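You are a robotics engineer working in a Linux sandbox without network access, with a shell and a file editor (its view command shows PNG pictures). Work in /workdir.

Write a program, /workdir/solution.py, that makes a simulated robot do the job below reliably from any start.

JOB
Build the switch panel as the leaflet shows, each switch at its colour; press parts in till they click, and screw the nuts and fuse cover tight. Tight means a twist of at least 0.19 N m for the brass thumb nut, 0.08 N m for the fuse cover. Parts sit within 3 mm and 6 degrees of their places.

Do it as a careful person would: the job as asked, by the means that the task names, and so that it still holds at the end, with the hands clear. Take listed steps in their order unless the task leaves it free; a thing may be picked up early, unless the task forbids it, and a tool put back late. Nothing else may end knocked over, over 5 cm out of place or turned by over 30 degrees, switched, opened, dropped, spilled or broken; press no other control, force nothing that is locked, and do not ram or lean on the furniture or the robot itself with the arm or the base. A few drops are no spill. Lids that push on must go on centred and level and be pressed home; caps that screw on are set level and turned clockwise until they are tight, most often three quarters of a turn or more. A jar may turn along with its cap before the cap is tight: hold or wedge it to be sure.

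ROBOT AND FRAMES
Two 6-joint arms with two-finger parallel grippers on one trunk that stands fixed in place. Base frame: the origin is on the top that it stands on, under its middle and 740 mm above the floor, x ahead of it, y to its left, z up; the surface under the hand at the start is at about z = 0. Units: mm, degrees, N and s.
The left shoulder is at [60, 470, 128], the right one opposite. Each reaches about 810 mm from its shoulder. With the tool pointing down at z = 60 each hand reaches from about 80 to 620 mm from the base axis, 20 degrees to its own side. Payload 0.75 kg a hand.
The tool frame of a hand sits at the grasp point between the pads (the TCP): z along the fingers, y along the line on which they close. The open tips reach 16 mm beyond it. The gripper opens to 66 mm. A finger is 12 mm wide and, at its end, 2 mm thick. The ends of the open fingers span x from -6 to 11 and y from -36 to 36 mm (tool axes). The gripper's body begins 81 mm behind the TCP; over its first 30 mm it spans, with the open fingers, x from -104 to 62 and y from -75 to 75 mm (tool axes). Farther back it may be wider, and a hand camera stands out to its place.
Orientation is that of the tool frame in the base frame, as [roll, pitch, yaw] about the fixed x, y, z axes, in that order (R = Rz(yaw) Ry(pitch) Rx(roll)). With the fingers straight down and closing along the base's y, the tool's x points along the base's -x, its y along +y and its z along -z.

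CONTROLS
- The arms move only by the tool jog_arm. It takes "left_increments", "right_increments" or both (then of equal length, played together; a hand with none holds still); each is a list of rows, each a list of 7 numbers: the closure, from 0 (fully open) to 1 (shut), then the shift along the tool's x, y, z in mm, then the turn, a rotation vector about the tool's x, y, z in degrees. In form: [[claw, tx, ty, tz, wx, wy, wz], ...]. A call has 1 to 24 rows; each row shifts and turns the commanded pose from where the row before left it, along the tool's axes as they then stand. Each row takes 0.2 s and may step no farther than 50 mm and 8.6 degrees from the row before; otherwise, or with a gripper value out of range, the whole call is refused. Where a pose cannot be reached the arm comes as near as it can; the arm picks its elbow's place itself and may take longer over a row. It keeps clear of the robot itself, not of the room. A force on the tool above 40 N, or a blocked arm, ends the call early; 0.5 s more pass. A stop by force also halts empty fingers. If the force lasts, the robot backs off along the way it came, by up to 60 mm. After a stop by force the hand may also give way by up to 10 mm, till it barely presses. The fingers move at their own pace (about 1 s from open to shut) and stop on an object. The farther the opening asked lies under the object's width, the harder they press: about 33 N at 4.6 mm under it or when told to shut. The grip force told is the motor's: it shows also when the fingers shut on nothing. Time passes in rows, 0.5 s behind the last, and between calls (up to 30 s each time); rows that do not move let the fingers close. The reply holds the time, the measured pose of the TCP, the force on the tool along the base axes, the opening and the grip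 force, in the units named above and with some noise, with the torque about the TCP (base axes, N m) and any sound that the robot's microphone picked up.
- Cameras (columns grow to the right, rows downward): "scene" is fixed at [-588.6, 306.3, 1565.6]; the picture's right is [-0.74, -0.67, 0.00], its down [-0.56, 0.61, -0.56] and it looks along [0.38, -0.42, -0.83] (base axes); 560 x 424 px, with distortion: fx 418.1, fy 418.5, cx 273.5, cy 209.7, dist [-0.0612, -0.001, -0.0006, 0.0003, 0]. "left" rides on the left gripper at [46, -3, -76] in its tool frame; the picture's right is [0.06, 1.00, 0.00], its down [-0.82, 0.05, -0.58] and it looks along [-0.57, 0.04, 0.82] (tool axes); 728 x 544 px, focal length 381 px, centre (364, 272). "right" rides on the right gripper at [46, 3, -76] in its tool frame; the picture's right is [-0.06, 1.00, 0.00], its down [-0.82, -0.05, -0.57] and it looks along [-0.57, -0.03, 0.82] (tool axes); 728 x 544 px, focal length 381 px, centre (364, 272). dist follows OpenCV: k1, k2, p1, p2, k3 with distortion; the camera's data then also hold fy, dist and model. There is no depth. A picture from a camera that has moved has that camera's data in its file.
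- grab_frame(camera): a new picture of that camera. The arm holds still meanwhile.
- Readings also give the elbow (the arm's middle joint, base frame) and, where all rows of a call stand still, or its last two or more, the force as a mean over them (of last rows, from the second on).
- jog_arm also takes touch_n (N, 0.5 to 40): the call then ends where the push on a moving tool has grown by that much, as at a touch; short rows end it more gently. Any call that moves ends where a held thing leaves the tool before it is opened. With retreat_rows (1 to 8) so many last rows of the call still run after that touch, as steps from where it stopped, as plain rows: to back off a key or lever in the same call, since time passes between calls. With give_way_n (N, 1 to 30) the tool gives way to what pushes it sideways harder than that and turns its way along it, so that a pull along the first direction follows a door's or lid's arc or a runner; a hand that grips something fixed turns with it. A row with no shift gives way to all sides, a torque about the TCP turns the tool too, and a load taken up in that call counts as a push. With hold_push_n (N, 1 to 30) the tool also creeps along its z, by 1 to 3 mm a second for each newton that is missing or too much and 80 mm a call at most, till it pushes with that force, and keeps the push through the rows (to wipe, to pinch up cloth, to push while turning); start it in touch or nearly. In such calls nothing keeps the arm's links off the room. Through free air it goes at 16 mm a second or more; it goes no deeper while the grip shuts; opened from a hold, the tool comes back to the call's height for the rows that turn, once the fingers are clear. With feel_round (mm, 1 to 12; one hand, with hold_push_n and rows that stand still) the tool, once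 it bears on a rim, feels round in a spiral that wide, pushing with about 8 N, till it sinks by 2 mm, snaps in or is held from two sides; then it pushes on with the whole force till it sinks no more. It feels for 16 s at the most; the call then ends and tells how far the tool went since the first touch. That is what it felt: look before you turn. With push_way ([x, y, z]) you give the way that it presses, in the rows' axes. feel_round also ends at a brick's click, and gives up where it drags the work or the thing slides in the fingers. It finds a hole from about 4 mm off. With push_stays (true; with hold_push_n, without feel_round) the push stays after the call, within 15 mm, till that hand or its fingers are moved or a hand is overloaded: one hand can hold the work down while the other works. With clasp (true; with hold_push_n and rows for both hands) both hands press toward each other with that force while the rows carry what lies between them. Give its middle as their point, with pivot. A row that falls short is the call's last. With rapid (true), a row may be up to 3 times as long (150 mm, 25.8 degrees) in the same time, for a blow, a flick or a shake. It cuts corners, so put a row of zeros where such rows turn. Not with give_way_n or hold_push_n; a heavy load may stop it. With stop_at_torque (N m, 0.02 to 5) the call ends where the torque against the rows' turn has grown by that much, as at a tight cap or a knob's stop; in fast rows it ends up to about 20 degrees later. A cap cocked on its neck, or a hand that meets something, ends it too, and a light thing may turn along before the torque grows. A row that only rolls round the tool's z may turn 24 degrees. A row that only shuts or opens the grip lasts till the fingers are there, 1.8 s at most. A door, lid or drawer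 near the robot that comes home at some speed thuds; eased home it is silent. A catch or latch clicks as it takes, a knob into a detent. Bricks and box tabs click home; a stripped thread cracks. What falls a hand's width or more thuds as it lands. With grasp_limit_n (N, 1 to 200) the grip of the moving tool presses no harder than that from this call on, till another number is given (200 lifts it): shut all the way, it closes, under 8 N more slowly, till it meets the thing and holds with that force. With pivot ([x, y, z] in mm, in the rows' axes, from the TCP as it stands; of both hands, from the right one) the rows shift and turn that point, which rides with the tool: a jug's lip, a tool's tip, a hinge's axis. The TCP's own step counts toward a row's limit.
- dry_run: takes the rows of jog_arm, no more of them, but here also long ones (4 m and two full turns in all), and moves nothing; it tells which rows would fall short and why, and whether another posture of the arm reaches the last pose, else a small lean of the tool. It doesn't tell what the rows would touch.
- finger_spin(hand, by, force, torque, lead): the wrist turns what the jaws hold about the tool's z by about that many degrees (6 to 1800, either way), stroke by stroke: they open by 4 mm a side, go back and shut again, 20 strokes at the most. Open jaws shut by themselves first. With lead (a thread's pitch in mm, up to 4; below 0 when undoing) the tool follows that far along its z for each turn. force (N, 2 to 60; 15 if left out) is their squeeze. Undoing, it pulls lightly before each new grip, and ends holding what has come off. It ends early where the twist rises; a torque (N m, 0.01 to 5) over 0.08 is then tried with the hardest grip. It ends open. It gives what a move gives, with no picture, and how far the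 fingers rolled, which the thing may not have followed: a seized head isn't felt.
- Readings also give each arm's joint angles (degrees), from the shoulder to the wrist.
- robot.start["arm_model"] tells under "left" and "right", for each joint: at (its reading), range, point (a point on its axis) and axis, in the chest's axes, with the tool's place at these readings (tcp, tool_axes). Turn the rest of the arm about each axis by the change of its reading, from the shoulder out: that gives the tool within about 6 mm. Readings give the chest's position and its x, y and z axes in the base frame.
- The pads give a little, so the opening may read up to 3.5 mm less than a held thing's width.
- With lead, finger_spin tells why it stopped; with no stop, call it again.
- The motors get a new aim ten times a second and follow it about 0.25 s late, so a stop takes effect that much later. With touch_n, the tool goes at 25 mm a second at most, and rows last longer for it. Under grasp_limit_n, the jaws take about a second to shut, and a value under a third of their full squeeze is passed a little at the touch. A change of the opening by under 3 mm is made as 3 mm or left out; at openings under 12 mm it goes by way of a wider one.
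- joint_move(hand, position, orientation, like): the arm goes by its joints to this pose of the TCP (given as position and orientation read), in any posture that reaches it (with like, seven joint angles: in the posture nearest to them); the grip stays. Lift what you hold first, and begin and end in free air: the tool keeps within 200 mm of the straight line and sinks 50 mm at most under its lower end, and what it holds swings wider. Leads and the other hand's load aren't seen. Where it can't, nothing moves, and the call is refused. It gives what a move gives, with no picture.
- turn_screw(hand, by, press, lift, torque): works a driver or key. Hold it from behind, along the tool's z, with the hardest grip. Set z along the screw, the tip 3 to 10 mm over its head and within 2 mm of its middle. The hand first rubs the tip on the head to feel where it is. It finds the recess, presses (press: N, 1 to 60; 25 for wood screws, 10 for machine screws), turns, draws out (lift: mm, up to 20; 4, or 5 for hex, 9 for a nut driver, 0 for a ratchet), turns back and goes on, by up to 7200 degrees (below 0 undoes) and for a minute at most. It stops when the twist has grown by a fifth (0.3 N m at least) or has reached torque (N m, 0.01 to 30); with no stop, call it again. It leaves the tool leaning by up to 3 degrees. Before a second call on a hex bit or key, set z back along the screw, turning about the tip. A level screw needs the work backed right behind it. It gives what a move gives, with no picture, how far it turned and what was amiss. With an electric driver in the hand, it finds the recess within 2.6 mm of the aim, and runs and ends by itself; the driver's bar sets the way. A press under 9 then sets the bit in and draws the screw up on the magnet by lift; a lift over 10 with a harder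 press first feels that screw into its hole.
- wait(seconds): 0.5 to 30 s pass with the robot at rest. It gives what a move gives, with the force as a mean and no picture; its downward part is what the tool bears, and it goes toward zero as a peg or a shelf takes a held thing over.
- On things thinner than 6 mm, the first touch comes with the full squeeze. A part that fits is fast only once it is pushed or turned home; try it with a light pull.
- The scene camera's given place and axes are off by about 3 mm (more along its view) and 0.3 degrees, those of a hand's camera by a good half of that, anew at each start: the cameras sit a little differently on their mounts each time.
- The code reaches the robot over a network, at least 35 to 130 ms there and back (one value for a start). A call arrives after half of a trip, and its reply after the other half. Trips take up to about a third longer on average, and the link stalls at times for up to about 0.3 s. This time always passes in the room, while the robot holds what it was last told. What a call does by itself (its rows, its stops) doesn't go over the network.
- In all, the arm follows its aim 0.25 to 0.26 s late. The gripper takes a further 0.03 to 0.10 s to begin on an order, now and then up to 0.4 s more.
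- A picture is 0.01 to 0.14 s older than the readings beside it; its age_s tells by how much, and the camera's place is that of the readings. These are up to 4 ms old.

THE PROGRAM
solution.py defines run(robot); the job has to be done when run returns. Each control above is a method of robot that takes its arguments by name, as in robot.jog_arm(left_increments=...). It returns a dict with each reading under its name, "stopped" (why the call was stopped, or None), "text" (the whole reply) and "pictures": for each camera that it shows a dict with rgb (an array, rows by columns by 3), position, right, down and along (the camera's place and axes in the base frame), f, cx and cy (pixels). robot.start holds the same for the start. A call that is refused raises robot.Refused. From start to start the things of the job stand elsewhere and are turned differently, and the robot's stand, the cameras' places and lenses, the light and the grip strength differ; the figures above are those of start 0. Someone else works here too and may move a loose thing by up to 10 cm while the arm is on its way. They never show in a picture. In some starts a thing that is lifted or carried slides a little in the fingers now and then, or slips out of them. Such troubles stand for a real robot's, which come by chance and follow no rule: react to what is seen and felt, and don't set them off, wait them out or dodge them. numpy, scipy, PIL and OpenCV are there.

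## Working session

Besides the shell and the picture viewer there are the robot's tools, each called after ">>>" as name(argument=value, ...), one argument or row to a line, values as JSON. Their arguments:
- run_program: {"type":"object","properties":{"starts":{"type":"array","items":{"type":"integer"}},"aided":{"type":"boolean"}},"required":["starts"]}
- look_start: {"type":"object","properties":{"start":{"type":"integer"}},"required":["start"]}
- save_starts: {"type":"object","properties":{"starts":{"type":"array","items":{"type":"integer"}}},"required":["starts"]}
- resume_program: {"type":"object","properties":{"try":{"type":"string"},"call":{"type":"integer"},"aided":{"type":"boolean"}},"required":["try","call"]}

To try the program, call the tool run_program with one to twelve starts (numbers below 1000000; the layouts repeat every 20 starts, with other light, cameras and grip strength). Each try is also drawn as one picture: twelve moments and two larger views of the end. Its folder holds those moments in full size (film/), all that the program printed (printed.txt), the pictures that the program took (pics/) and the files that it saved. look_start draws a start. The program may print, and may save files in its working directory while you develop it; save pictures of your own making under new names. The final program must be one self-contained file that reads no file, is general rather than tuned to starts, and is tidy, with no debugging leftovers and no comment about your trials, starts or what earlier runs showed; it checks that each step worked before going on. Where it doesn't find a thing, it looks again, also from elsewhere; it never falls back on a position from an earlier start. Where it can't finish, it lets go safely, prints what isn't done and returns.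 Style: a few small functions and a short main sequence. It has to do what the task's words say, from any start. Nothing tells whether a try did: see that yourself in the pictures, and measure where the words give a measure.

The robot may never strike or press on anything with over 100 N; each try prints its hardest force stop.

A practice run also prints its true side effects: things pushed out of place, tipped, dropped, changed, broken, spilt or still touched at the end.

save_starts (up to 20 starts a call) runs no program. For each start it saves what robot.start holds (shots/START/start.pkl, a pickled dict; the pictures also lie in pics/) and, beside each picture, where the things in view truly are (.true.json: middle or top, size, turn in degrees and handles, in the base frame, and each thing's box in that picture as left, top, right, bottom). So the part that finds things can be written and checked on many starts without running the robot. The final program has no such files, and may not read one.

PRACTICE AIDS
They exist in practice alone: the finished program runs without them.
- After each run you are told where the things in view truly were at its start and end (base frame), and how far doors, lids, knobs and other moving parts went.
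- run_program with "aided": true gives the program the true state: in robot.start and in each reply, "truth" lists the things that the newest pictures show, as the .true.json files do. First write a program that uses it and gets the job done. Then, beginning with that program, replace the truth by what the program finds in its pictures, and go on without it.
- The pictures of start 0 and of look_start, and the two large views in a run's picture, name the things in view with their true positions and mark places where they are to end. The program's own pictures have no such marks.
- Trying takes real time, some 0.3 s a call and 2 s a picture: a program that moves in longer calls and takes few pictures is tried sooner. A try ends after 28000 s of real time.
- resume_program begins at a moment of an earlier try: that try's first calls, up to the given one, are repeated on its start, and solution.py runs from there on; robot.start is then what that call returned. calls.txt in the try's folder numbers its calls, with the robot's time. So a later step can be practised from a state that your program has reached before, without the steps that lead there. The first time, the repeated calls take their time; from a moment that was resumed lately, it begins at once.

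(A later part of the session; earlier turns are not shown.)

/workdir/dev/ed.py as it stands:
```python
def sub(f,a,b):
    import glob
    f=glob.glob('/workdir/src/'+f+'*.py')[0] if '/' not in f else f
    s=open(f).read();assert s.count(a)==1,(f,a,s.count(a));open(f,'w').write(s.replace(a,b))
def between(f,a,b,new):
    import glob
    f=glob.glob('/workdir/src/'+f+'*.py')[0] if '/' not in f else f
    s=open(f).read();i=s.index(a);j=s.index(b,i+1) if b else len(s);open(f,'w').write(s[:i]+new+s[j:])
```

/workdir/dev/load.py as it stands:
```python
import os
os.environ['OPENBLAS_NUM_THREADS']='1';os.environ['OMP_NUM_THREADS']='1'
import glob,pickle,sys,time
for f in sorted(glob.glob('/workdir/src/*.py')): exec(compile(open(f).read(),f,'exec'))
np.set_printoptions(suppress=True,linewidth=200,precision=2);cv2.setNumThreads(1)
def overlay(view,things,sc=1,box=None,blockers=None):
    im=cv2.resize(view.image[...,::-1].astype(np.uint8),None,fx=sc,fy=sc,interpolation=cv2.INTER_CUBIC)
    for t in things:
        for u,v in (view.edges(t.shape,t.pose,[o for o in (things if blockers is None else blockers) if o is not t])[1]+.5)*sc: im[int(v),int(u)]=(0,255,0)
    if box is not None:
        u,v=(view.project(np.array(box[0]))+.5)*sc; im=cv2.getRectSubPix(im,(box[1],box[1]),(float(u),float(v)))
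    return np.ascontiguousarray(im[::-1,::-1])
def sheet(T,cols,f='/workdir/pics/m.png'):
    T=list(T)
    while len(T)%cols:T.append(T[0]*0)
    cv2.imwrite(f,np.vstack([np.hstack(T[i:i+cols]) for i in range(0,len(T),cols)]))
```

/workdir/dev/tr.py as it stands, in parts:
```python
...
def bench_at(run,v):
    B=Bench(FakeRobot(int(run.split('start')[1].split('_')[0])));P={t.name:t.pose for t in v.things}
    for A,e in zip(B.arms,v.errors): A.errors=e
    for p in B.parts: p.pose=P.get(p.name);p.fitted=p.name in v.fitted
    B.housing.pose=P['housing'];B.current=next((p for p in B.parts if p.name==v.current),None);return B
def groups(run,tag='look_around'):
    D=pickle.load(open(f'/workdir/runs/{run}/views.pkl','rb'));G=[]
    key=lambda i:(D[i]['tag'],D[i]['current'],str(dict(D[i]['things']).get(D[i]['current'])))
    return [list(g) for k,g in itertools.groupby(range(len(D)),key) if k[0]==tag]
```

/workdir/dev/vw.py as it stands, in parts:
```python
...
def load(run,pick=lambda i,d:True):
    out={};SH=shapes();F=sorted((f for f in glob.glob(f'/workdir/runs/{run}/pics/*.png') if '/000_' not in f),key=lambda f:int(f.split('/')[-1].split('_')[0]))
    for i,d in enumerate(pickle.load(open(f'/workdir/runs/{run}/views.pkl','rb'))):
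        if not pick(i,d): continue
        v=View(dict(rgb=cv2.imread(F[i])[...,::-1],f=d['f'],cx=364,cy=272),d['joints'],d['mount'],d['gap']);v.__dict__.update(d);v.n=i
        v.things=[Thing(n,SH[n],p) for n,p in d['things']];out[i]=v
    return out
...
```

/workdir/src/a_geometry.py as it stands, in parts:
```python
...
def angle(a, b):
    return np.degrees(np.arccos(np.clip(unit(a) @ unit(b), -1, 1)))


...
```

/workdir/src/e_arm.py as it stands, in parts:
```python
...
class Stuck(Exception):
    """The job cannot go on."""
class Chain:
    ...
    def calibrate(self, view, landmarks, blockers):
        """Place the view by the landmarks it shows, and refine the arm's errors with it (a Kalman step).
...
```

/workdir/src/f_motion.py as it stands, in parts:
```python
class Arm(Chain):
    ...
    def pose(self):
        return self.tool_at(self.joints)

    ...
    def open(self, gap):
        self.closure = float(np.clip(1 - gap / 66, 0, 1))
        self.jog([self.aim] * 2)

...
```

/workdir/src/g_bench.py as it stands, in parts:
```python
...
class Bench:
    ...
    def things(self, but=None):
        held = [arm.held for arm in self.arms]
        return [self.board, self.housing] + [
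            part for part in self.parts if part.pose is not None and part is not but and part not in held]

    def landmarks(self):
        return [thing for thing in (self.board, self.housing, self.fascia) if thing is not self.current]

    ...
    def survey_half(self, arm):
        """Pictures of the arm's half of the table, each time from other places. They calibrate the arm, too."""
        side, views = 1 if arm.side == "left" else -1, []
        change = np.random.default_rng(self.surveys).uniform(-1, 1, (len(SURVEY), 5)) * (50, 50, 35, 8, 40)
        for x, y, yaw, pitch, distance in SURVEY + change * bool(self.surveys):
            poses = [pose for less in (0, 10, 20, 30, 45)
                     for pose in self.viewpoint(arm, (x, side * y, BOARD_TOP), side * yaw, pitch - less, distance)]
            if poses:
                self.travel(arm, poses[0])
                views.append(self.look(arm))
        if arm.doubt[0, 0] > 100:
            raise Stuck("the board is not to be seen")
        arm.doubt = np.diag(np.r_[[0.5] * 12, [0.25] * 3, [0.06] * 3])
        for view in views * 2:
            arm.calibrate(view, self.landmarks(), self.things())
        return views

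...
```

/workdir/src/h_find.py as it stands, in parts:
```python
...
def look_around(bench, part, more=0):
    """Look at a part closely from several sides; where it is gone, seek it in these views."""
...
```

>>> run_program(
  starts=[0,42,43,44,46,48,49,51,52,54,57,58],
  aided=true,
)

```text
start 0: the program crashed; ended at 164 s after 49 calls; force stops 0; side effects: none; picture: runs/015_start0/film.png
truly, at the start (base frame, mm): led driver middle [214.0, 345.0, 22.0], turned 113.0 degrees; plywood fascia middle [420.0, 10.0, 37.0], turned -90.0 degrees; terminal block middle [510.0, -266.0, 21.0], turned 86.0 degrees; brass thumb nut middle [478.0, -138.0, 22.0], turned -167.0 degrees; brass thumb nut middle [256.0, -319.0, 22.0], turned 83.0 degrees; red snap-in switch middle [310.0, 225.0, 31.0], turned -90.0 degrees; green snap-in switch middle [310.0, 325.0, 31.0], turned -90.0 degrees; blue snap-in switch middle [310.0, 275.0, 31.0], turned -90.0 degrees; dimmer knob middle [225.0, -117.0, 23.0], turned -147.0 degrees; fuse cover middle [348.0, -337.0, 25.0], turned 17.0 degrees; panel housing middle [305.0, 10.0, 42.0], turned -90.0 degrees; switch panel board middle [370.0, 10.0, 19.0], turned -90.0 degrees; switch panel leaflet middle [652.0, 15.0, 133.0], turned -89.0 degrees
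truly, at the end (base frame, mm): led driver middle [214.0, 345.0, 22.0], turned 113.0 degrees; dimmer unit middle [459.0, 340.0, 41.0], turned 36.0 degrees; plywood fascia middle [420.0, 10.0, 37.0], turned -90.0 degrees; terminal block middle [510.0, -266.0, 21.0], turned 86.0 degrees; brass thumb nut middle [478.0, -138.0, 22.0], turned -167.0 degrees; red snap-in switch middle [310.0, 225.0, 31.0], turned -90.0 degrees; green snap-in switch middle [310.0, 325.0, 31.0], turned -90.0 degrees; blue snap-in switch middle [310.0, 275.0, 31.0], turned -90.0 degrees; dimmer knob middle [225.0, -117.0, 23.0], turned -147.0 degrees; fuse cover middle [348.0, -337.0, 25.0], turned 17.0 degrees; switch panel leaflet middle [652.0, 15.0, 133.0], turned -89.0 degrees; switch panel board middle [370.0, 10.0, 19.0], turned -90.0 degrees; panel housing middle [305.0, 10.0, 42.0], turned -90.0 degrees
Traceback (most recent call last):
  File "solution.py", line 1496, in run
    try: _run(Rob(robot))
         ~~~~^^^^^^^^^^^^
  File "solution.py", line 1418, in run
    install(bench, part)
    ~~~~~~~^^^^^^^^^^^^^
  File "solution.py", line 1401, in install
    advance(bench, part)
    ~~~~~~~^^^^^^^^^^^^^
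  File "solution.py", line 1468, in g
    try: r=f(*a,**k)
           ~^^^^^^^^
  File "solution.py", line 1384, in advance
    locate(bench, part)
    ~~~~~~^^^^^^^^^^^^^
  File "solution.py", line 1037, in locate
    if part.pose is not None and look_around(bench, part, min(attempt, 2)):
                                 ~~~~~~~~~~~^^^^^^^^^^^^^^^^^^^^^^^^^^^^^^
  File "solution.py", line 1470, in g
    if after: after(r,*a)
              ~~~~~^^^^^^
TypeError: <lambda>() takes 3 positional arguments but 4 were given

start 42: the program crashed; ended at 166 s after 51 calls; force stops 0; side effects: none; picture: runs/015_start42/film.png
truly, at the start (base frame, mm): led driver middle [462.0, 271.0, 22.0], turned 5.0 degrees; dimmer unit middle [437.0, 43.0, 41.0], turned 62.0 degrees; plywood fascia middle [370.0, 10.0, 37.0], turned -90.0 degrees; terminal block middle [304.0, -256.0, 21.0], turned -118.0 degrees; brass thumb nut middle [174.0, 61.0, 22.0], turned 29.0 degrees; brass thumb nut middle [454.0, -129.0, 22.0], turned -60.0 degrees; red snap-in switch middle [260.0, 225.0, 31.0], turned -90.0 degrees; green snap-in switch middle [260.0, 325.0, 31.0], turned -90.0 degrees; blue snap-in switch middle [260.0, 275.0, 31.0], turned -90.0 degrees; round outlet middle [210.0, -205.0, 33.0], turned -90.0 degrees; dimmer knob middle [425.0, -187.0, 23.0], turned -96.0 degrees; fuse cover middle [386.0, -385.0, 11.0], turned 143.0 degrees; panel housing middle [255.0, 10.0, 42.0], turned -90.0 degrees; switch panel board middle [320.0, 10.0, 19.0], turned -90.0 degrees; switch panel leaflet middle [620.0, 6.0, 133.0], turned -91.0 degrees
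truly, at the end (base frame, mm): led driver middle [462.0, 271.0, 22.0], turned 5.0 degrees; dimmer unit middle [437.0, 43.0, 41.0], turned 62.0 degrees; plywood fascia middle [370.0, 10.0, 37.0], turned -90.0 degrees; fuse middle [210.0, -258.0, 35.0], turned -90.0 degrees; terminal block middle [304.0, -256.0, 21.0], turned -118.0 degrees; brass thumb nut middle [174.0, 61.0, 22.0], turned 29.0 degrees; brass thumb nut middle [454.0, -129.0, 22.0], turned -60.0 degrees; red snap-in switch middle [260.0, 225.0, 31.0], turned -90.0 degrees; green snap-in switch middle [260.0, 325.0, 31.0], turned -90.0 degrees; blue snap-in switch middle [260.0, 275.0, 31.0], turned -90.0 degrees; round outlet middle [210.0, -205.0, 33.0], turned -90.0 degrees; dimmer knob middle [425.0, -187.0, 23.0], turned -96.0 degrees; fuse cover middle [386.0, -385.0, 11.0], turned 143.0 degrees; switch panel board middle [320.0, 10.0, 19.0], turned -90.0 degrees; panel housing middle [255.0, 10.0, 42.0], turned -90.0 degrees; switch panel leaflet middle [620.0, 6.0, 133.0], turned -91.0 degrees
Traceback (most recent call last):
  File "solution.py", line 1496, in run
    try: _run(Rob(robot))
         ~~~~^^^^^^^^^^^^
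  File "solution.py", line 1418, in run
    install(bench, part)
    ~~~~~~~^^^^^^^^^^^^^
  File "solution.py", line 1401, in install
    advance(bench, part)
    ~~~~~~~^^^^^^^^^^^^^
  File "solution.py", line 1468, in g
    try: r=f(*a,**k)
           ~^^^^^^^^
  File "solution.py", line 1384, in advance
    locate(bench, part)
    ~~~~~~^^^^^^^^^^^^^
  File "solution.py", line 1037, in locate
    if part.pose is not None and look_around(bench, part, min(attempt, 2)):
                                 ~~~~~~~~~~~^^^^^^^^^^^^^^^^^^^^^^^^^^^^^^
  File "solution.py", line 1470, in g
    if after: after(r,*a)
              ~~~~~^^^^^^
TypeError: <lambda>() takes 3 positional arguments but 4 were given

start 43: the program ran to its end; ended at 129 s after 48 calls; force stops 0; side effects: none; picture: runs/015_start43/film.png
truly, at the start (base frame, mm): led driver middle [197.0, 355.0, 22.0], turned 36.0 degrees; dimmer unit middle [437.0, 31.0, 41.0], turned -97.0 degrees; plywood fascia middle [370.0, 10.0, 37.0], turned -90.0 degrees; terminal block middle [290.0, -342.0, 21.0], turned -21.0 degrees; brass thumb nut middle [391.0, -319.0, 22.0], turned 7.0 degrees; brass thumb nut middle [441.0, -320.0, 22.0], turned 83.0 degrees; red snap-in switch middle [260.0, 225.0, 31.0], turned -90.0 degrees; green snap-in switch middle [260.0, 325.0, 31.0], turned -90.0 degrees; blue snap-in switch middle [260.0, 275.0, 31.0], turned -90.0 degrees; round outlet middle [210.0, -205.0, 33.0], turned -90.0 degrees; dimmer knob middle [129.0, -121.0, 8.0], turned -135.0 degrees; fuse cover middle [408.0, -177.0, 25.0], turned -18.0 degrees; panel housing middle [255.0, 10.0, 42.0], turned -90.0 degrees; switch panel board middle [320.0, 10.0, 19.0], turned -90.0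 degrees; switch panel leaflet middle [603.0, 17.0, 133.0], turned -94.0 degrees
truly, at the end (base frame, mm): led driver middle [197.0, 355.0, 22.0], turned 36.0 degrees; dimmer unit middle [437.0, 31.0, 41.0], turned -97.0 degrees; plywood fascia middle [370.0, 10.0, 37.0], turned -90.0 degrees; terminal block middle [290.0, -342.0, 21.0], turned -21.0 degrees; brass thumb nut middle [391.0, -319.0, 22.0], turned 7.0 degrees; brass thumb nut middle [441.0, -320.0, 22.0], turned 83.0 degrees; red snap-in switch middle [260.0, 225.0, 31.0], turned -90.0 degrees; green snap-in switch middle [260.0, 325.0, 31.0], turned -90.0 degrees; blue snap-in switch middle [260.0, 275.0, 31.0], turned -90.0 degrees; round outlet middle [210.0, -205.0, 33.0], turned -90.0 degrees; dimmer knob middle [129.0, -121.0, 8.0], turned -135.0 degrees; fuse cover middle [408.0, -177.0, 25.0], turned -18.0 degrees
Stopped: the board is not to be seen. Not done: terminal block, dimmer, LED driver, fascia, left nut, right nut, red switch, green switch, blue switch, knob, outlet, fuse, fuse cover

start 44: the program ran to its end; ended at 134 s after 48 calls; force stops 0; side effects: none; picture: runs/015_start44/film.png
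truly, at the start (base frame, mm): led driver middle [485.0, 76.0, 22.0], turned -86.0 degrees; dimmer unit middle [235.0, 73.0, 41.0], turned 164.0 degrees; plywood fascia middle [420.0, 10.0, 37.0], turned -90.0 degrees; fuse middle [260.0, -258.0, 35.0], turned -90.0 degrees; terminal block middle [196.0, -345.0, 14.0], turned -89.0 degrees; brass thumb nut middle [490.0, -308.0, 22.0], turned 58.0 degrees; brass thumb nut middle [382.0, -185.0, 22.0], turned 35.0 degrees; red snap-in switch middle [310.0, 225.0, 31.0], turned -90.0 degrees; green snap-in switch middle [310.0, 325.0, 31.0], turned -90.0 degrees; blue snap-in switch middle [310.0, 275.0, 31.0], turned -90.0 degrees; round outlet middle [260.0, -205.0, 33.0], turned -90.0 degrees; dimmer knob middle [238.0, -45.0, 23.0], turned -76.0 degrees; fuse cover middle [196.0, -227.0, 10.0], turned 53.0 degrees; panel housing middle [305.0, 10.0, 42.0], turned -90.0 degrees; switch panel board middle [370.0, 10.0, 19.0], turned -90.0 degrees; switch panel leaflet middle [673.0, -53.0, 133.0], turned -91.0 degrees
truly, at the end (base frame, mm): led driver middle [485.0, 76.0, 22.0], turned -86.0 degrees; dimmer unit middle [235.0, 73.0, 41.0], turned 164.0 degrees; plywood fascia middle [420.0, 10.0, 37.0], turned -90.0 degrees; fuse middle [260.0, -258.0, 35.0], turned -90.0 degrees; terminal block middle [196.0, -345.0, 14.0], turned -89.0 degrees; brass thumb nut middle [382.0, -185.0, 22.0], turned 35.0 degrees; red snap-in switch middle [310.0, 225.0, 31.0], turned -90.0 degrees; green snap-in switch middle [310.0, 325.0, 31.0], turned -90.0 degrees; blue snap-in switch middle [310.0, 275.0, 31.0], turned -90.0 degrees; round outlet middle [260.0, -205.0, 33.0], turned -90.0 degrees; dimmer knob middle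 [238.0, -45.0, 23.0], turned -76.0 degrees; fuse cover middle [196.0, -227.0, 10.0], turned 53.0 degrees
Stopped: the board is not to be seen. Not done: terminal block, dimmer, LED driver, fascia, left nut, right nut, red switch, green switch, blue switch, knob, outlet, fuse, fuse cover

start 46: the program crashed; ended at 159 s after 52 calls; force stops 0; side effects: none; picture: runs/015_start46/film.png
truly, at the start (base frame, mm): led driver middle [486.0, 275.0, 22.0], turned 161.0 degrees; plywood fascia middle [420.0, -40.0, 37.0], turned -90.0 degrees; terminal block middle [366.0, -382.0, 21.0], turned 1.0 degrees; brass thumb nut middle [281.0, -409.0, 10.0], turned 121.0 degrees; red snap-in switch middle [310.0, 175.0, 31.0], turned -90.0 degrees; green snap-in switch middle [310.0, 275.0, 31.0], turned -90.0 degrees; blue snap-in switch middle [310.0, 225.0, 31.0], turned -90.0 degrees; round outlet middle [260.0, -255.0, 33.0], turned -90.0 degrees; dimmer knob middle [498.0, -230.0, 23.0], turned 97.0 degrees; panel housing middle [305.0, -40.0, 42.0], turned -90.0 degrees; switch panel board middle [370.0, -40.0, 19.0], turned -90.0 degrees; switch panel leaflet middle [661.0, -104.0, 133.0], turned -92.0 degrees
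truly, at the end (base frame, mm): led driver middle [486.0, 275.0, 22.0], turned 161.0 degrees; dimmer unit middle [295.0, 342.0, 31.0], turned -180.0 degrees; plywood fascia middle [420.0, -40.0, 37.0], turned -90.0 degrees; terminal block middle [366.0, -382.0, 21.0], turned 1.0 degrees; brass thumb nut middle [281.0, -409.0, 10.0], turned 121.0 degrees; brass thumb nut middle [176.0, -224.0, 7.0], turned 0.0 degrees; red snap-in switch middle [310.0, 175.0, 31.0], turned -90.0 degrees; green snap-in switch middle [310.0, 275.0, 31.0], turned -90.0 degrees; blue snap-in switch middle [310.0, 225.0, 31.0], turned -90.0 degrees; round outlet middle [260.0, -255.0, 33.0], turned -90.0 degrees; switch panel board middle [370.0, -40.0, 19.0], turned -90.0 degrees; panel housing middle [305.0, -40.0, 42.0], turned -90.0 degrees; switch panel leaflet middle [661.0, -104.0, 133.0], turned -92.0 degrees
Traceback (most recent call last):
  File "solution.py", line 1496, in run
    try: _run(Rob(robot))
         ~~~~^^^^^^^^^^^^
  File "solution.py", line 1418, in run
    install(bench, part)
    ~~~~~~~^^^^^^^^^^^^^
  File "solution.py", line 1401, in install
    advance(bench, part)
    ~~~~~~~^^^^^^^^^^^^^
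  File "solution.py", line 1468, in g
    try: r=f(*a,**k)
           ~^^^^^^^^
  File "solution.py", line 1384, in advance
    locate(bench, part)
    ~~~~~~^^^^^^^^^^^^^
  File "solution.py", line 1037, in locate
    if part.pose is not None and look_around(bench, part, min(attempt, 2)):
                                 ~~~~~~~~~~~^^^^^^^^^^^^^^^^^^^^^^^^^^^^^^
  File "solution.py", line 1470, in g
    if after: after(r,*a)
              ~~~~~^^^^^^
TypeError: <lambda>() takes 3 positional arguments but 4 were given

start 48: the program ran to its end; ended at 79 s after 27 calls; force stops 0; side effects: none; picture: runs/015_start48/film.png
truly, at the start (base frame, mm): led driver middle [331.0, 337.0, 22.0], turned -80.0 degrees; dimmer unit middle [395.0, 238.0, 41.0], turned -127.0 degrees; plywood fascia middle [320.0, 10.0, 37.0], turned -90.0 degrees; terminal block middle [106.0, -332.0, 19.0], turned -64.0 degrees; brass thumb nut middle [396.0, 58.0, 22.0], turned -15.0 degrees; brass thumb nut middle [116.0, -3.0, 22.0], turned -30.0 degrees; red snap-in switch middle [210.0, 225.0, 31.0], turned -90.0 degrees; green snap-in switch middle [210.0, 325.0, 31.0], turned -90.0 degrees; blue snap-in switch middle [210.0, 275.0, 31.0], turned -90.0 degrees; round outlet middle [160.0, -205.0, 33.0], turned -90.0 degrees; dimmer knob middle [358.0, -257.0, 23.0], turned 38.0 degrees; fuse cover middle [368.0, -170.0, 25.0], turned -148.0 degrees; switch panel board middle [270.0, 10.0, 19.0], turned -90.0 degrees; panel housing middle [205.0, 10.0, 42.0], turned -90.0 degrees; switch panel leaflet middle [557.0, 44.0, 133.0], turned -91.0 degrees
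truly, at the end (base frame, mm): led driver middle [331.0, 337.0, 22.0], turned -80.0 degrees; dimmer unit middle [395.0, 238.0, 41.0], turned -127.0 degrees; plywood fascia middle [320.0, 10.0, 37.0], turned -90.0 degrees; terminal block middle [106.0, -332.0, 19.0], turned -64.0 degrees; brass thumb nut middle [396.0, 58.0, 22.0], turned -15.0 degrees; brass thumb nut middle [116.0, -3.0, 22.0], turned -30.0 degrees; red snap-in switch middle [210.0, 225.0, 31.0], turned -90.0 degrees; green snap-in switch middle [210.0, 325.0, 31.0], turned -90.0 degrees; blue snap-in switch middle [210.0, 275.0, 31.0], turned -90.0 degrees; round outlet middle [160.0, -205.0, 33.0], turned -90.0 degrees; dimmer knob middle [358.0, -257.0, 23.0], turned 38.0 degrees; fuse cover middle [368.0, -170.0, 25.0], turned -148.0 degrees
Stopped: the board is not to be seen. Not done: terminal block, dimmer, LED driver, fascia, left nut, right nut, red switch, green switch, blue switch, knob, outlet, fuse, fuse cover

start 49: the program crashed; ended at 173 s after 54 calls; force stops 0; side effects: none; picture: runs/015_start49/film.png
truly, at the start (base frame, mm): led driver middle [138.0, 318.0, 22.0], turned -60.0 degrees; dimmer unit middle [406.0, 181.0, 41.0], turned 150.0 degrees; plywood fascia middle [320.0, 10.0, 37.0], turned -90.0 degrees; terminal block middle [133.0, 43.0, 21.0], turned 113.0 degrees; brass thumb nut middle [333.0, -319.0, 22.0], turned -72.0 degrees; brass thumb nut middle [97.0, -275.0, 7.0], turned 165.0 degrees; red snap-in switch middle [210.0, 225.0, 31.0], turned -90.0 degrees; green snap-in switch middle [210.0, 325.0, 31.0], turned -90.0 degrees; blue snap-in switch middle [210.0, 275.0, 31.0], turned -90.0 degrees; round outlet middle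 [160.0, -205.0, 33.0], turned -90.0 degrees; dimmer knob middle [118.0, -95.0, 23.0], turned -52.0 degrees; fuse cover middle [144.0, -293.0, 25.0], turned 115.0 degrees; switch panel board middle [270.0, 10.0, 19.0], turned -90.0 degrees; switch panel leaflet middle [551.0, 38.0, 133.0], turned -92.0 degrees; panel housing middle [205.0, 10.0, 42.0], turned -90.0 degrees
truly, at the end (base frame, mm): led driver middle [138.0, 318.0, 22.0], turned -60.0 degrees; dimmer unit middle [406.0, 181.0, 41.0], turned 150.0 degrees; plywood fascia middle [320.0, 10.0, 37.0], turned -90.0 degrees; terminal block middle [133.0, 43.0, 21.0], turned 113.0 degrees; red snap-in switch middle [210.0, 225.0, 31.0], turned -90.0 degrees; green snap-in switch middle [210.0, 325.0, 31.0], turned -90.0 degrees; blue snap-in switch middle [210.0, 275.0, 31.0], turned -90.0 degrees; round outlet middle [160.0, -205.0, 33.0], turned -90.0 degrees; dimmer knob middle [118.0, -95.0, 23.0], turned -52.0 degrees; panel housing middle [205.0, 10.0, 42.0], turned -90.0 degrees; switch panel board middle [270.0, 10.0, 19.0], turned -90.0 degrees; switch panel leaflet middle [551.0, 38.0, 133.0], turned -92.0 degrees
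Traceback (most recent call last):
  File "solution.py", line 1496, in run
    try: _run(Rob(robot))
         ~~~~^^^^^^^^^^^^
  File "solution.py", line 1418, in run
    install(bench, part)
    ~~~~~~~^^^^^^^^^^^^^
  File "solution.py", line 1401, in install
    advance(bench, part)
    ~~~~~~~^^^^^^^^^^^^^
  File "solution.py", line 1468, in g
    try: r=f(*a,**k)
           ~^^^^^^^^
  File "solution.py", line 1384, in advance
    locate(bench, part)
    ~~~~~~^^^^^^^^^^^^^
  File "solution.py", line 1037, in locate
    if part.pose is not None and look_around(bench, part, min(attempt, 2)):
                                 ~~~~~~~~~~~^^^^^^^^^^^^^^^^^^^^^^^^^^^^^^
  File "solution.py", line 1470, in g
    if after: after(r,*a)
              ~~~~~^^^^^^
TypeError: <lambda>() takes 3 positional arguments but 4 were given

start 51: the program ran to its end; ended at 141 s after 50 calls; force stops 0; side effects: none; picture: runs/015_start51/film.png
truly, at the start (base frame, mm): led driver middle [105.0, 260.0, 20.0], turned -131.0 degrees; dimmer unit middle [370.0, 369.0, 41.0], turned 91.0 degrees; plywood fascia middle [320.0, 10.0, 37.0], turned -90.0 degrees; brass thumb nut middle [404.0, -148.0, 22.0], turned -49.0 degrees; brass thumb nut middle [374.0, -311.0, 22.0], turned -13.0 degrees; red snap-in switch middle [210.0, 225.0, 31.0], turned -90.0 degrees; green snap-in switch middle [210.0, 325.0, 31.0], turned -90.0 degrees; blue snap-in switch middle [210.0, 275.0, 31.0], turned -90.0 degrees; round outlet middle [160.0, -205.0, 33.0], turned -90.0 degrees; dimmer knob middle [344.0, -218.0, 23.0], turned -19.0 degrees; switch panel board middle [270.0, 10.0, 19.0], turned -90.0 degrees; panel housing middle [205.0, 10.0, 42.0], turned -90.0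 degrees; switch panel leaflet middle [560.0, -10.0, 133.0], turned -87.0 degrees
truly, at the end (base frame, mm): led driver middle [105.0, 260.0, 20.0], turned -131.0 degrees; dimmer unit middle [370.0, 369.0, 41.0], turned 91.0 degrees; plywood fascia middle [320.0, 10.0, 37.0], turned -90.0 degrees; brass thumb nut middle [404.0, -148.0, 22.0], turned -49.0 degrees; brass thumb nut middle [374.0, -311.0, 22.0], turned -13.0 degrees; red snap-in switch middle [210.0, 225.0, 31.0], turned -90.0 degrees; green snap-in switch middle [210.0, 325.0, 31.0], turned -90.0 degrees; blue snap-in switch middle [210.0, 275.0, 31.0], turned -90.0 degrees; round outlet middle [160.0, -205.0, 33.0], turned -90.0 degrees; dimmer knob middle [344.0, -218.0, 23.0], turned -19.0 degrees; fuse cover middle [61.0, -132.0, 10.0], turned 34.0 degrees
Stopped: the board is not to be seen. Not done: terminal block, dimmer, LED driver, fascia, left nut, right nut, red switch, green switch, blue switch, knob, outlet, fuse, fuse cover

start 52: the program crashed; ended at 167 s after 52 calls; force stops 0; side effects: none; picture: runs/015_start52/film.png
truly, at the start (base frame, mm): led driver middle [242.0, 109.0, 22.0], turned 96.0 degrees; dimmer unit middle [382.0, 140.0, 41.0], turned -166.0 degrees; plywood fascia middle [420.0, -40.0, 37.0], turned -90.0 degrees; fuse middle [260.0, -308.0, 35.0], turned -90.0 degrees; terminal block middle [490.0, -34.0, 21.0], turned 137.0 degrees; brass thumb nut middle [218.0, -280.0, 22.0], turned 166.0 degrees; brass thumb nut middle [215.0, -120.0, 22.0], turned 95.0 degrees; red snap-in switch middle [310.0, 175.0, 31.0], turned -90.0 degrees; green snap-in switch middle [310.0, 275.0, 31.0], turned -90.0 degrees; blue snap-in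 switch middle [310.0, 225.0, 31.0], turned -90.0 degrees; round outlet middle [260.0, -255.0, 33.0], turned -90.0 degrees; dimmer knob middle [363.0, -413.0, 13.0], turned -23.0 degrees; fuse cover middle [294.0, -398.0, 25.0], turned 8.0 degrees; panel housing middle [305.0, -40.0, 42.0], turned -90.0 degrees; switch panel board middle [370.0, -40.0, 19.0], turned -90.0 degrees; switch panel leaflet middle [664.0, -89.0, 133.0], turned -94.0 degrees
truly, at the end (base frame, mm): led driver middle [242.0, 109.0, 22.0], turned 96.0 degrees; dimmer unit middle [382.0, 140.0, 41.0], turned -166.0 degrees; plywood fascia middle [420.0, -40.0, 37.0], turned -90.0 degrees; terminal block middle [490.0, -34.0, 21.0], turned 137.0 degrees; brass thumb nut middle [218.0, -280.0, 22.0], turned 166.0 degrees; brass thumb nut middle [215.0, -120.0, 22.0], turned 95.0 degrees; red snap-in switch middle [310.0, 175.0, 31.0], turned -90.0 degrees; green snap-in switch middle [310.0, 275.0, 31.0], turned -90.0 degrees; blue snap-in switch middle [310.0, 225.0, 31.0], turned -90.0 degrees; round outlet middle [260.0, -255.0, 33.0], turned -90.0 degrees; fuse cover middle [294.0, -398.0, 25.0], turned 8.0 degrees; switch panel board middle [370.0, -40.0, 19.0], turned -90.0 degrees; panel housing middle [305.0, -40.0, 42.0], turned -90.0 degrees; switch panel leaflet middle [664.0, -89.0, 133.0], turned -94.0 degrees
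Traceback (most recent call last):
  File "solution.py", line 1496, in run
    try: _run(Rob(robot))
         ~~~~^^^^^^^^^^^^
  File "solution.py", line 1418, in run
    install(bench, part)
    ~~~~~~~^^^^^^^^^^^^^
  File "solution.py", line 1401, in install
    advance(bench, part)
    ~~~~~~~^^^^^^^^^^^^^
  File "solution.py", line 1468, in g
    try: r=f(*a,**k)
           ~^^^^^^^^
  File "solution.py", line 1384, in advance
    locate(bench, part)
    ~~~~~~^^^^^^^^^^^^^
  File "solution.py", line 1037, in locate
    if part.pose is not None and look_around(bench, part, min(attempt, 2)):
                                 ~~~~~~~~~~~^^^^^^^^^^^^^^^^^^^^^^^^^^^^^^
  File "solution.py", line 1470, in g
    if after: after(r,*a)
              ~~~~~^^^^^^
TypeError: <lambda>() takes 3 positional arguments but 4 were given

start 54: the program ran to its end; ended at 137 s after 48 calls; force stops 0; side effects: none; picture: runs/015_start54/film.png
truly, at the start (base frame, mm): led driver middle [444.0, 333.0, 22.0], turned 151.0 degrees; dimmer unit middle [269.0, 393.0, 33.0], turned 157.0 degrees; plywood fascia middle [420.0, 10.0, 37.0], turned -90.0 degrees; terminal block middle [198.0, -89.0, 12.0], turned -4.0 degrees; brass thumb nut middle [303.0, -240.0, 22.0], turned -4.0 degrees; brass thumb nut middle [401.0, -297.0, 22.0], turned -135.0 degrees; red snap-in switch middle [310.0, 225.0, 31.0], turned -90.0 degrees; green snap-in switch middle [310.0, 325.0, 31.0], turned -90.0 degrees; blue snap-in switch middle [310.0, 275.0, 31.0], turned -90.0 degrees; round outlet middle [260.0, -205.0, 33.0], turned -90.0 degrees; dimmer knob middle [386.0, -234.0, 23.0], turned 14.0 degrees; fuse cover middle [213.0, -234.0, 25.0], turned -109.0 degrees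; panel housing middle [305.0, 10.0, 42.0], turned -90.0 degrees; switch panel board middle [370.0, 10.0, 19.0], turned -90.0 degrees; switch panel leaflet middle [661.0, 18.0, 133.0], turned -88.0 degrees
truly, at the end (base frame, mm): led driver middle [444.0, 333.0, 22.0], turned 151.0 degrees; dimmer unit middle [269.0, 393.0, 33.0], turned 157.0 degrees; plywood fascia middle [420.0, 10.0, 37.0], turned -90.0 degrees; fuse middle [260.0, -258.0, 35.0], turned -90.0 degrees; terminal block middle [198.0, -89.0, 12.0], turned -4.0 degrees; brass thumb nut middle [303.0, -240.0, 22.0], turned -4.0 degrees; brass thumb nut middle [401.0, -297.0, 22.0], turned -135.0 degrees; red snap-in switch middle [310.0, 225.0, 31.0], turned -90.0 degrees; green snap-in switch middle [310.0, 325.0, 31.0], turned -90.0 degrees; blue snap-in switch middle [310.0, 275.0, 31.0], turned -90.0 degrees; round outlet middle [260.0, -205.0, 33.0], turned -90.0 degrees; dimmer knob middle [386.0, -234.0, 23.0], turned 14.0 degrees; fuse cover middle [213.0, -234.0, 25.0], turned -109.0 degrees
Stopped: the board is not to be seen. Not done: terminal block, dimmer, LED driver, fascia, left nut, right nut, red switch, green switch, blue switch, knob, outlet, fuse, fuse cover

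start 57: the program crashed; ended at 167 s after 52 calls; force stops 0; side effects: none; picture: runs/015_start57/film.png
truly, at the start (base frame, mm): led driver middle [174.0, 249.0, 22.0], turned -47.0 degrees; dimmer unit middle [429.0, 271.0, 41.0], turned 43.0 degrees; plywood fascia middle [370.0, -40.0, 37.0], turned -90.0 degrees; terminal block middle [334.0, -327.0, 21.0], turned -12.0 degrees; brass thumb nut middle [462.0, -224.0, 22.0], turned 49.0 degrees; brass thumb nut middle [433.0, -129.0, 22.0], turned -165.0 degrees; red snap-in switch middle [260.0, 175.0, 31.0], turned -90.0 degrees; green snap-in switch middle [260.0, 275.0, 31.0], turned -90.0 degrees; blue snap-in switch middle [260.0, 225.0, 31.0], turned -90.0 degrees; dimmer knob middle [339.0, -420.0, 12.0], turned 179.0 degrees; panel housing middle [255.0, -40.0, 42.0], turned -90.0 degrees; switch panel board middle [320.0, -40.0, 19.0], turned -90.0 degrees; switch panel leaflet middle [615.0, -19.0, 133.0], turned -84.0 degrees
truly, at the end (base frame, mm): led driver middle [174.0, 249.0, 22.0], turned -47.0 degrees; dimmer unit middle [429.0, 271.0, 41.0], turned 43.0 degrees; plywood fascia middle [370.0, -40.0, 37.0], turned -90.0 degrees; terminal block middle [274.0, -303.0, 21.0], turned -10.0 degrees; brass thumb nut middle [462.0, -224.0, 22.0], turned 49.0 degrees; red snap-in switch middle [260.0, 175.0, 31.0], turned -90.0 degrees; green snap-in switch middle [260.0, 275.0, 31.0], turned -90.0 degrees; blue snap-in switch middle [260.0, 225.0, 31.0], turned -90.0 degrees; round outlet middle [210.0, -255.0, 33.0], turned -90.0 degrees; dimmer knob middle [339.0, -420.0, 12.0], turned 179.0 degrees; fuse cover middle [107.0, -86.0, 11.0], turned -26.0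 degrees; switch panel board middle [320.0, -40.0, 19.0], turned -90.0 degrees; panel housing middle [255.0, -40.0, 42.0], turned -90.0 degrees; switch panel leaflet middle [615.0, -19.0, 133.0], turned -84.0 degrees
Traceback (most recent call last):
  File "solution.py", line 1496, in run
    try: _run(Rob(robot))
         ~~~~^^^^^^^^^^^^
  File "solution.py", line 1418, in run
    install(bench, part)
    ~~~~~~~^^^^^^^^^^^^^
  File "solution.py", line 1401, in install
    advance(bench, part)
    ~~~~~~~^^^^^^^^^^^^^
  File "solution.py", line 1468, in g
    try: r=f(*a,**k)
           ~^^^^^^^^
  File "solution.py", line 1384, in advance
    locate(bench, part)
    ~~~~~~^^^^^^^^^^^^^
  File "solution.py", line 1037, in locate
    if part.pose is not None and look_around(bench, part, min(attempt, 2)):
                                 ~~~~~~~~~~~^^^^^^^^^^^^^^^^^^^^^^^^^^^^^^
  File "solution.py", line 1470, in g
    if after: after(r,*a)
              ~~~~~^^^^^^
TypeError: <lambda>() takes 3 positional arguments but 4 were given

start 58: the program ran to its end; ended at 140 s after 50 calls; force stops 0; side effects: none; picture: runs/015_start58/film.png
truly, at the start (base frame, mm): led driver middle [385.0, 262.0, 22.0], turned 177.0 degrees; dimmer unit middle [160.0, 340.0, 41.0], turned 164.0 degrees; plywood fascia middle [320.0, 10.0, 37.0], turned -90.0 degrees; terminal block middle [116.0, -263.0, 21.0], turned 36.0 degrees; brass thumb nut middle [395.0, -213.0, 22.0], turned 93.0 degrees; red snap-in switch middle [210.0, 225.0, 31.0], turned -90.0 degrees; green snap-in switch middle [210.0, 325.0, 31.0], turned -90.0 degrees; blue snap-in switch middle [210.0, 275.0, 31.0], turned -90.0 degrees; round outlet middle [160.0, -205.0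, 33.0], turned -90.0 degrees; fuse cover middle [378.0, -75.0, 25.0], turned 178.0 degrees; switch panel board middle [270.0, 10.0, 19.0], turned -90.0 degrees; panel housing middle [205.0, 10.0, 42.0], turned -90.0 degrees; switch panel leaflet middle [573.0, 86.0, 133.0], turned -87.0 degrees
truly, at the end (base frame, mm): led driver middle [385.0, 262.0, 22.0], turned 177.0 degrees; dimmer unit middle [160.0, 340.0, 41.0], turned 164.0 degrees; plywood fascia middle [320.0, 10.0, 37.0], turned -90.0 degrees; terminal block middle [116.0, -263.0, 21.0], turned 36.0 degrees; brass thumb nut middle [98.0, 7.0, 7.0], turned 76.0 degrees; brass thumb nut middle [395.0, -213.0, 22.0], turned 93.0 degrees; red snap-in switch middle [210.0, 225.0, 31.0], turned -90.0 degrees; green snap-in switch middle [210.0, 325.0, 31.0], turned -90.0 degrees; blue snap-in switch middle [210.0, 275.0, 31.0], turned -90.0 degrees; round outlet middle [160.0, -205.0, 33.0], turned -90.0 degrees; dimmer knob middle [120.0, -125.0, 23.0], turned -173.0 degrees; fuse cover middle [378.0, -75.0, 25.0], turned 178.0 degrees
Stopped: the board is not to be seen. Not done: terminal block, dimmer, LED driver, fascia, left nut, right nut, red switch, green switch, blue switch, knob, outlet, fuse, fuse cover
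```

```bash
cd /workdir && sed -i 's/hook(.look_around.,lambda r,B,p:/hook("look_around",lambda r,B,p,*a:/' dev/dbg.py; for s in 0 42 43 44 46 48 49 51 52 54 57 58; do echo -n "$s: "; grep look runs/015_start$s/log.txt | awk '{printf "%s%s/%s ",$3,$5,$7}'; echo; done
```

```text
0: l0.84/1773 l0.83/1730 l0.87/1192 l0.83/1066 l0.76/662 l0.87/586 l0.84/836 l0.81/774 l0.83/987 r0.83/1666 r0.82/1752 r0.88/1110 r0.81/1084 r0.78/644 r0.81/426 r0.83/801 r0.86/845 r0.84/1029 r0.88/147 r0.90/184 
42: l0.86/1723 l0.85/1816 l0.84/1157 l0.87/1064 l0.84/651 l0.88/642 l0.85/842 l0.85/804 l0.82/1067 r0.85/1527 r0.84/1779 r0.85/1125 r0.82/993 r0.82/618 r0.84/494 r0.82/831 r0.82/846 r0.82/1173 r0.84/531 r0.82/539 
43: l0.87/1580 l0.86/1746 l0.86/1125 l0.88/1030 l0.85/588 l0.92/647 l0.89/809 l0.87/785 l0.84/1079 r0.83/1596 r0.84/1750 r0.87/1135 r0.85/1014 r0.84/624 r0.84/515 r0.84/829 r0.80/788 r0.83/1121 
44: l0.88/1712 l0.87/1770 l0.90/1124 l0.89/1031 l0.84/590 l0.91/574 l0.89/821 l0.87/808 l0.84/1084 r0.87/1609 r0.84/1727 r0.86/1098 r0.82/986 r0.82/606 r0.84/491 r0.81/822 r0.84/855 r0.83/1111 
46: l0.82/1566 l0.82/1765 l0.83/1181 l0.82/1054 l0.87/608 l0.85/585 l0.83/835 l0.80/829 l0.84/1123 r0.88/1652 r0.88/1757 r0.84/1166 r0.86/1109 r0.86/652 r0.85/515 r0.82/861 r0.82/782 r0.83/1010 r0.78/313 r0.86/168 
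48: l0.84/1619 l0.85/1781 l0.88/1161 l0.85/1065 l0.81/695 l0.86/680 l0.88/830 l0.85/763 l0.85/1090 
49: l0.87/1432 l0.85/1751 l0.86/1175 l0.87/1066 l0.85/717 l0.90/661 l0.88/845 l0.86/761 l0.83/1038 r0.87/1176 r0.87/1764 r0.89/1158 r0.86/1064 r0.85/674 r0.88/498 r0.87/853 r0.87/817 r0.85/1049 r0.83/851 r0.85/838 
51: l0.85/1488 l0.86/1779 l0.88/1169 l0.87/1037 l0.82/690 l0.87/634 l0.85/831 l0.85/769 l0.86/1082 r0.87/1525 r0.84/1778 r0.89/1097 r0.82/984 r0.82/667 r0.85/505 r0.86/822 r0.88/776 r0.87/1091 
52: l0.90/1558 l0.89/1734 l0.87/1139 l0.88/1022 l0.88/620 l0.93/570 l0.92/824 l0.89/789 l0.85/1078 r0.81/1707 r0.83/1682 r0.83/1120 r0.84/1084 r0.84/657 r0.82/474 r0.82/843 r0.76/780 r0.79/1042 r0.87/629 r0.88/872 
54: l0.84/1672 l0.83/1757 l0.83/1152 l0.86/1005 l0.83/606 l0.88/648 l0.87/827 l0.84/806 l0.81/1083 r0.85/1689 r0.87/1724 r0.85/1112 r0.86/1049 r0.87/658 r0.89/477 r0.86/831 r0.84/807 r0.80/1012 
57: l0.79/1357 l0.76/1764 l0.82/1141 l0.79/1089 l0.76/662 l0.83/662 l0.81/838 l0.79/754 l0.83/1039 r0.77/1591 r0.73/1733 r0.78/1097 r0.73/1006 r0.74/684 r0.78/525 r0.79/848 r0.82/824 r0.82/1037 r0.68/346 r0.81/245 
58: l0.87/1631 l0.84/1776 l0.86/1157 l0.90/984 l0.88/711 l0.87/660 l0.86/830 l0.84/786 l0.82/1106 r0.78/1615 r0.78/1749 r0.81/1104 r0.81/984 r0.81/674 r0.82/504 r0.77/841 r0.78/811 r0.76/1178 
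```

```bash
cd /workdir && cat > /tmp/e3.py <<'EOF'
exec(open('/workdir/dev/ed.py').read())
sub('g_','''        if arm.doubt[0, 0] > 100:
            raise Stuck("the board is not to be seen")
''','')
sub('g_','''        for view in views * 2:
            arm.calibrate(view, self.landmarks(), self.things())
''','''        fits = [arm.calibrate(view, self.landmarks(), self.things()) for view in views * 2]
        if sum(fit.quality > 0.55 for fit in fits) <= len(views):
            raise Stuck("the board is not to be seen")
''')
EOF
python /tmp/e3.py; ./mk
grep -n "^hook" dev/dbg.py | cut -c1-60; grep -n "^def " src/j_steps.py src/h_find.py | cut -d: -f3
```

```text
50:hook('advance',None,lambda B,p:log('==',p.name,'call',CAL
51:hook("look_around",lambda r,B,p,*a:log('  seen',r,ps(p.po
52:hook('find_parts',lambda r,B,*a:log('  found',' | '.join(
53:hook('choose_move',lambda r,B,p:log('  move',r[0].arm.sid
54:hook('pick',lambda r,B,g:log('  picked gap',g.arm.gap,'ho
56:hook('sight_load',lambda r,a,v:log('  load',r,twist_betwe
57:hook('line_up',lambda r,B,a,*x:log('  lined',-twist_betwe
58:hook('lower',lambda r,a,t:log('  lowered',-twist_between(
59:hook('feel',lambda r,a,t,*x:log('  FEEL',r,-twist_between
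60:hook('recover',None,lambda B:log('  RECOVER call',CALLS[0
def check_grip(arm, width)
def clear_way(tool)
def pick(bench, grip)
def sight_load(arm, view)
def sight_panel(bench, arm, view)
def lower(arm, tool)
def feel(arm, tool, left, wiggle)
def release(arm)
def set_down(bench, arm, goal)
def line_up(bench, arm, turn, height)
def insert(bench, arm, goal)
def recover(bench)
def best_stance(bench, part, poses, gap)
def press(bench, part)
def regrip(arm, part, spin)
def tighten(arm, torque)
def screw(bench, part)
def advance(bench, part)
def install(bench, part)
def run(robot)
def known_pixels(bench, view, margin, extra=())
def clutter(bench, views)
def ledges(bench, point)
def resting_axes(part, place)
def tone_of(thing, views)
def fit_part(bench, part, views, pose, level, bar=0.35)
def find_parts(bench, views, places=())
def look_around(bench, part, more=0)
def locate(bench, part)
def colour_order(bench, views, points)
def take_stock(bench)
```

```bash
cd /workdir && cat > dev/t_la.py <<'EOF'
# replay look_around on saved views: t_la.py RUN [first view idx ...]
exec(open('/workdir/dev/tr.py').read())
run=sys.argv[1];sel=[int(a) for a in sys.argv[2:]]
for g in groups(run):
    if sel and g[0] not in sel: continue
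    V=list(load(run,lambda i,d:i in g).values());B=bench_at(run,V[0]);p=B.current
    if p is None or p.pose is None: continue
    B.close_views=lambda *a:V;before=p.pose.copy();t0=time.time()
    r=look_around(B,p)
    print(g,p.name,r,before[:3,3],'->',None if p.pose is None else (p.pose[:3,3],round(angle(p.pose[:3,2],Z)),round(p.proud,1)),'%.1fs'%(time.time()-t0))
EOF
python dev/t_la.py 014_start21 | cut -c1-150 | tail -22; python dev/t_la.py 015_start57
```

```text
[77, 78] red switch True [-60. 215.  19.] -> (array([-59.77, 215.18,  19.03]), 0, inf) 0.1s
[82, 83] red switch True [-64.55  96.19  45.27] -> (array([-64.82,  96.4 ,  40.5 ]), 0, np.float64(1.0)) 0.1s
[84, 85] red switch True [-64.82  96.4   40.5 ] -> (array([-65.01,  96.64,  39.37]), 0, np.float64(-0.1)) 0.1s
[86, 87] green switch True [-60. 315.  19.] -> (array([-59.92, 315.29,  18.81]), 0, inf) 0.1s
[91, 92] green switch True [-64.88  64.11  44.72] -> (array([-65.36,  64.77,  40.55]), 0, np.float64(1.1)) 0.1s
[93, 94] green switch True [-65.36  64.77  40.55] -> (array([-65.37,  64.69,  39.31]), 0, np.float64(-0.2)) 0.1s
[95, 96] blue switch True [-60. 265.  19.] -> (array([-59.78, 265.21,  18.93]), 0, inf) 0.1s
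[100, 101] blue switch True [-64.5   31.17  45.51] -> (array([-65.17,  32.75,  40.38]), 0, np.float64(0.9)) 0.1s
[102, 103] blue switch True [-65.17  32.75  40.38] -> (array([-65.43,  32.52,  39.17]), 0, np.float64(-0.3)) 0.1s
[104, 105, 106] knob True [-197.87 -200.31   15.4 ] -> (array([-198.07, -200.28,   16.1 ]), 180, inf) 0.4s
[109, 110, 111] knob True [  79.23 -180.57   27.83] -> (array([  82.04, -179.37,   27.29]), 90, inf) 0.3s
[114, 115] knob True [  79.86 -218.59   15.56] -> (array([  80.05, -218.59,   15.45]), 0, inf) 0.2s
[119, 120] knob True [-65.29  -2.01  60.01] -> (array([-65.29,  -3.2 ,  61.17]), 0, np.float64(1.4)) 0.1s
[121, 122] knob True [-65.28  -3.2   61.17] -> (array([-65.96,  -3.33,  59.87]), 0, np.float64(0.1)) 0.1s
[123, 124] outlet True [-110. -215.   21.] -> (array([-109.65, -214.86,   21.  ]), 0, inf) 0.1s
[128, 129] outlet True [-65.51 -40.91  43.8 ] -> (array([-65.61, -41.71,  42.65]), 0, np.float64(1.1)) 0.1s
[130, 131] outlet True [-65.61 -41.7   42.67] -> (array([-65.76, -41.52,  41.51]), 0, np.float64(-0.0)) 0.1s
[132, 133] fuse True [-110. -268.   19.] -> (array([-110.04, -268.18,   19.51]), 0, inf) 0.1s
[137, 138] fuse True [-65.92 -86.17  44.85] -> (array([-66.07, -85.96,  41.52]), 0, np.float64(-1.0)) 0.1s
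[139, 140] fuse cover True [ -12.85 -225.93   15.4 ] -> (array([ -13.09, -226.06,   15.2 ]), 0, inf) 0.2s
[144, 145] fuse cover True [-66.11 -86.25  61.16] -> (array([-65.83, -86.55,  62.71]), 0, np.float64(3.2)) 0.1s
[146, 147] fuse cover True [-65.83 -86.55  62.71] -> (array([-66.16, -86.81,  60.43]), 0, np.float64(0.9)) 0.1s
[18, 19] terminal block True [  14.53 -287.32   15.17] -> (array([  14.35, -287.29,   25.87]), 180, inf) 0.4s
```

```bash
cd /workdir && python dev/vw.py 015_start57 2 1 18 19
```

```text
(no output)
```

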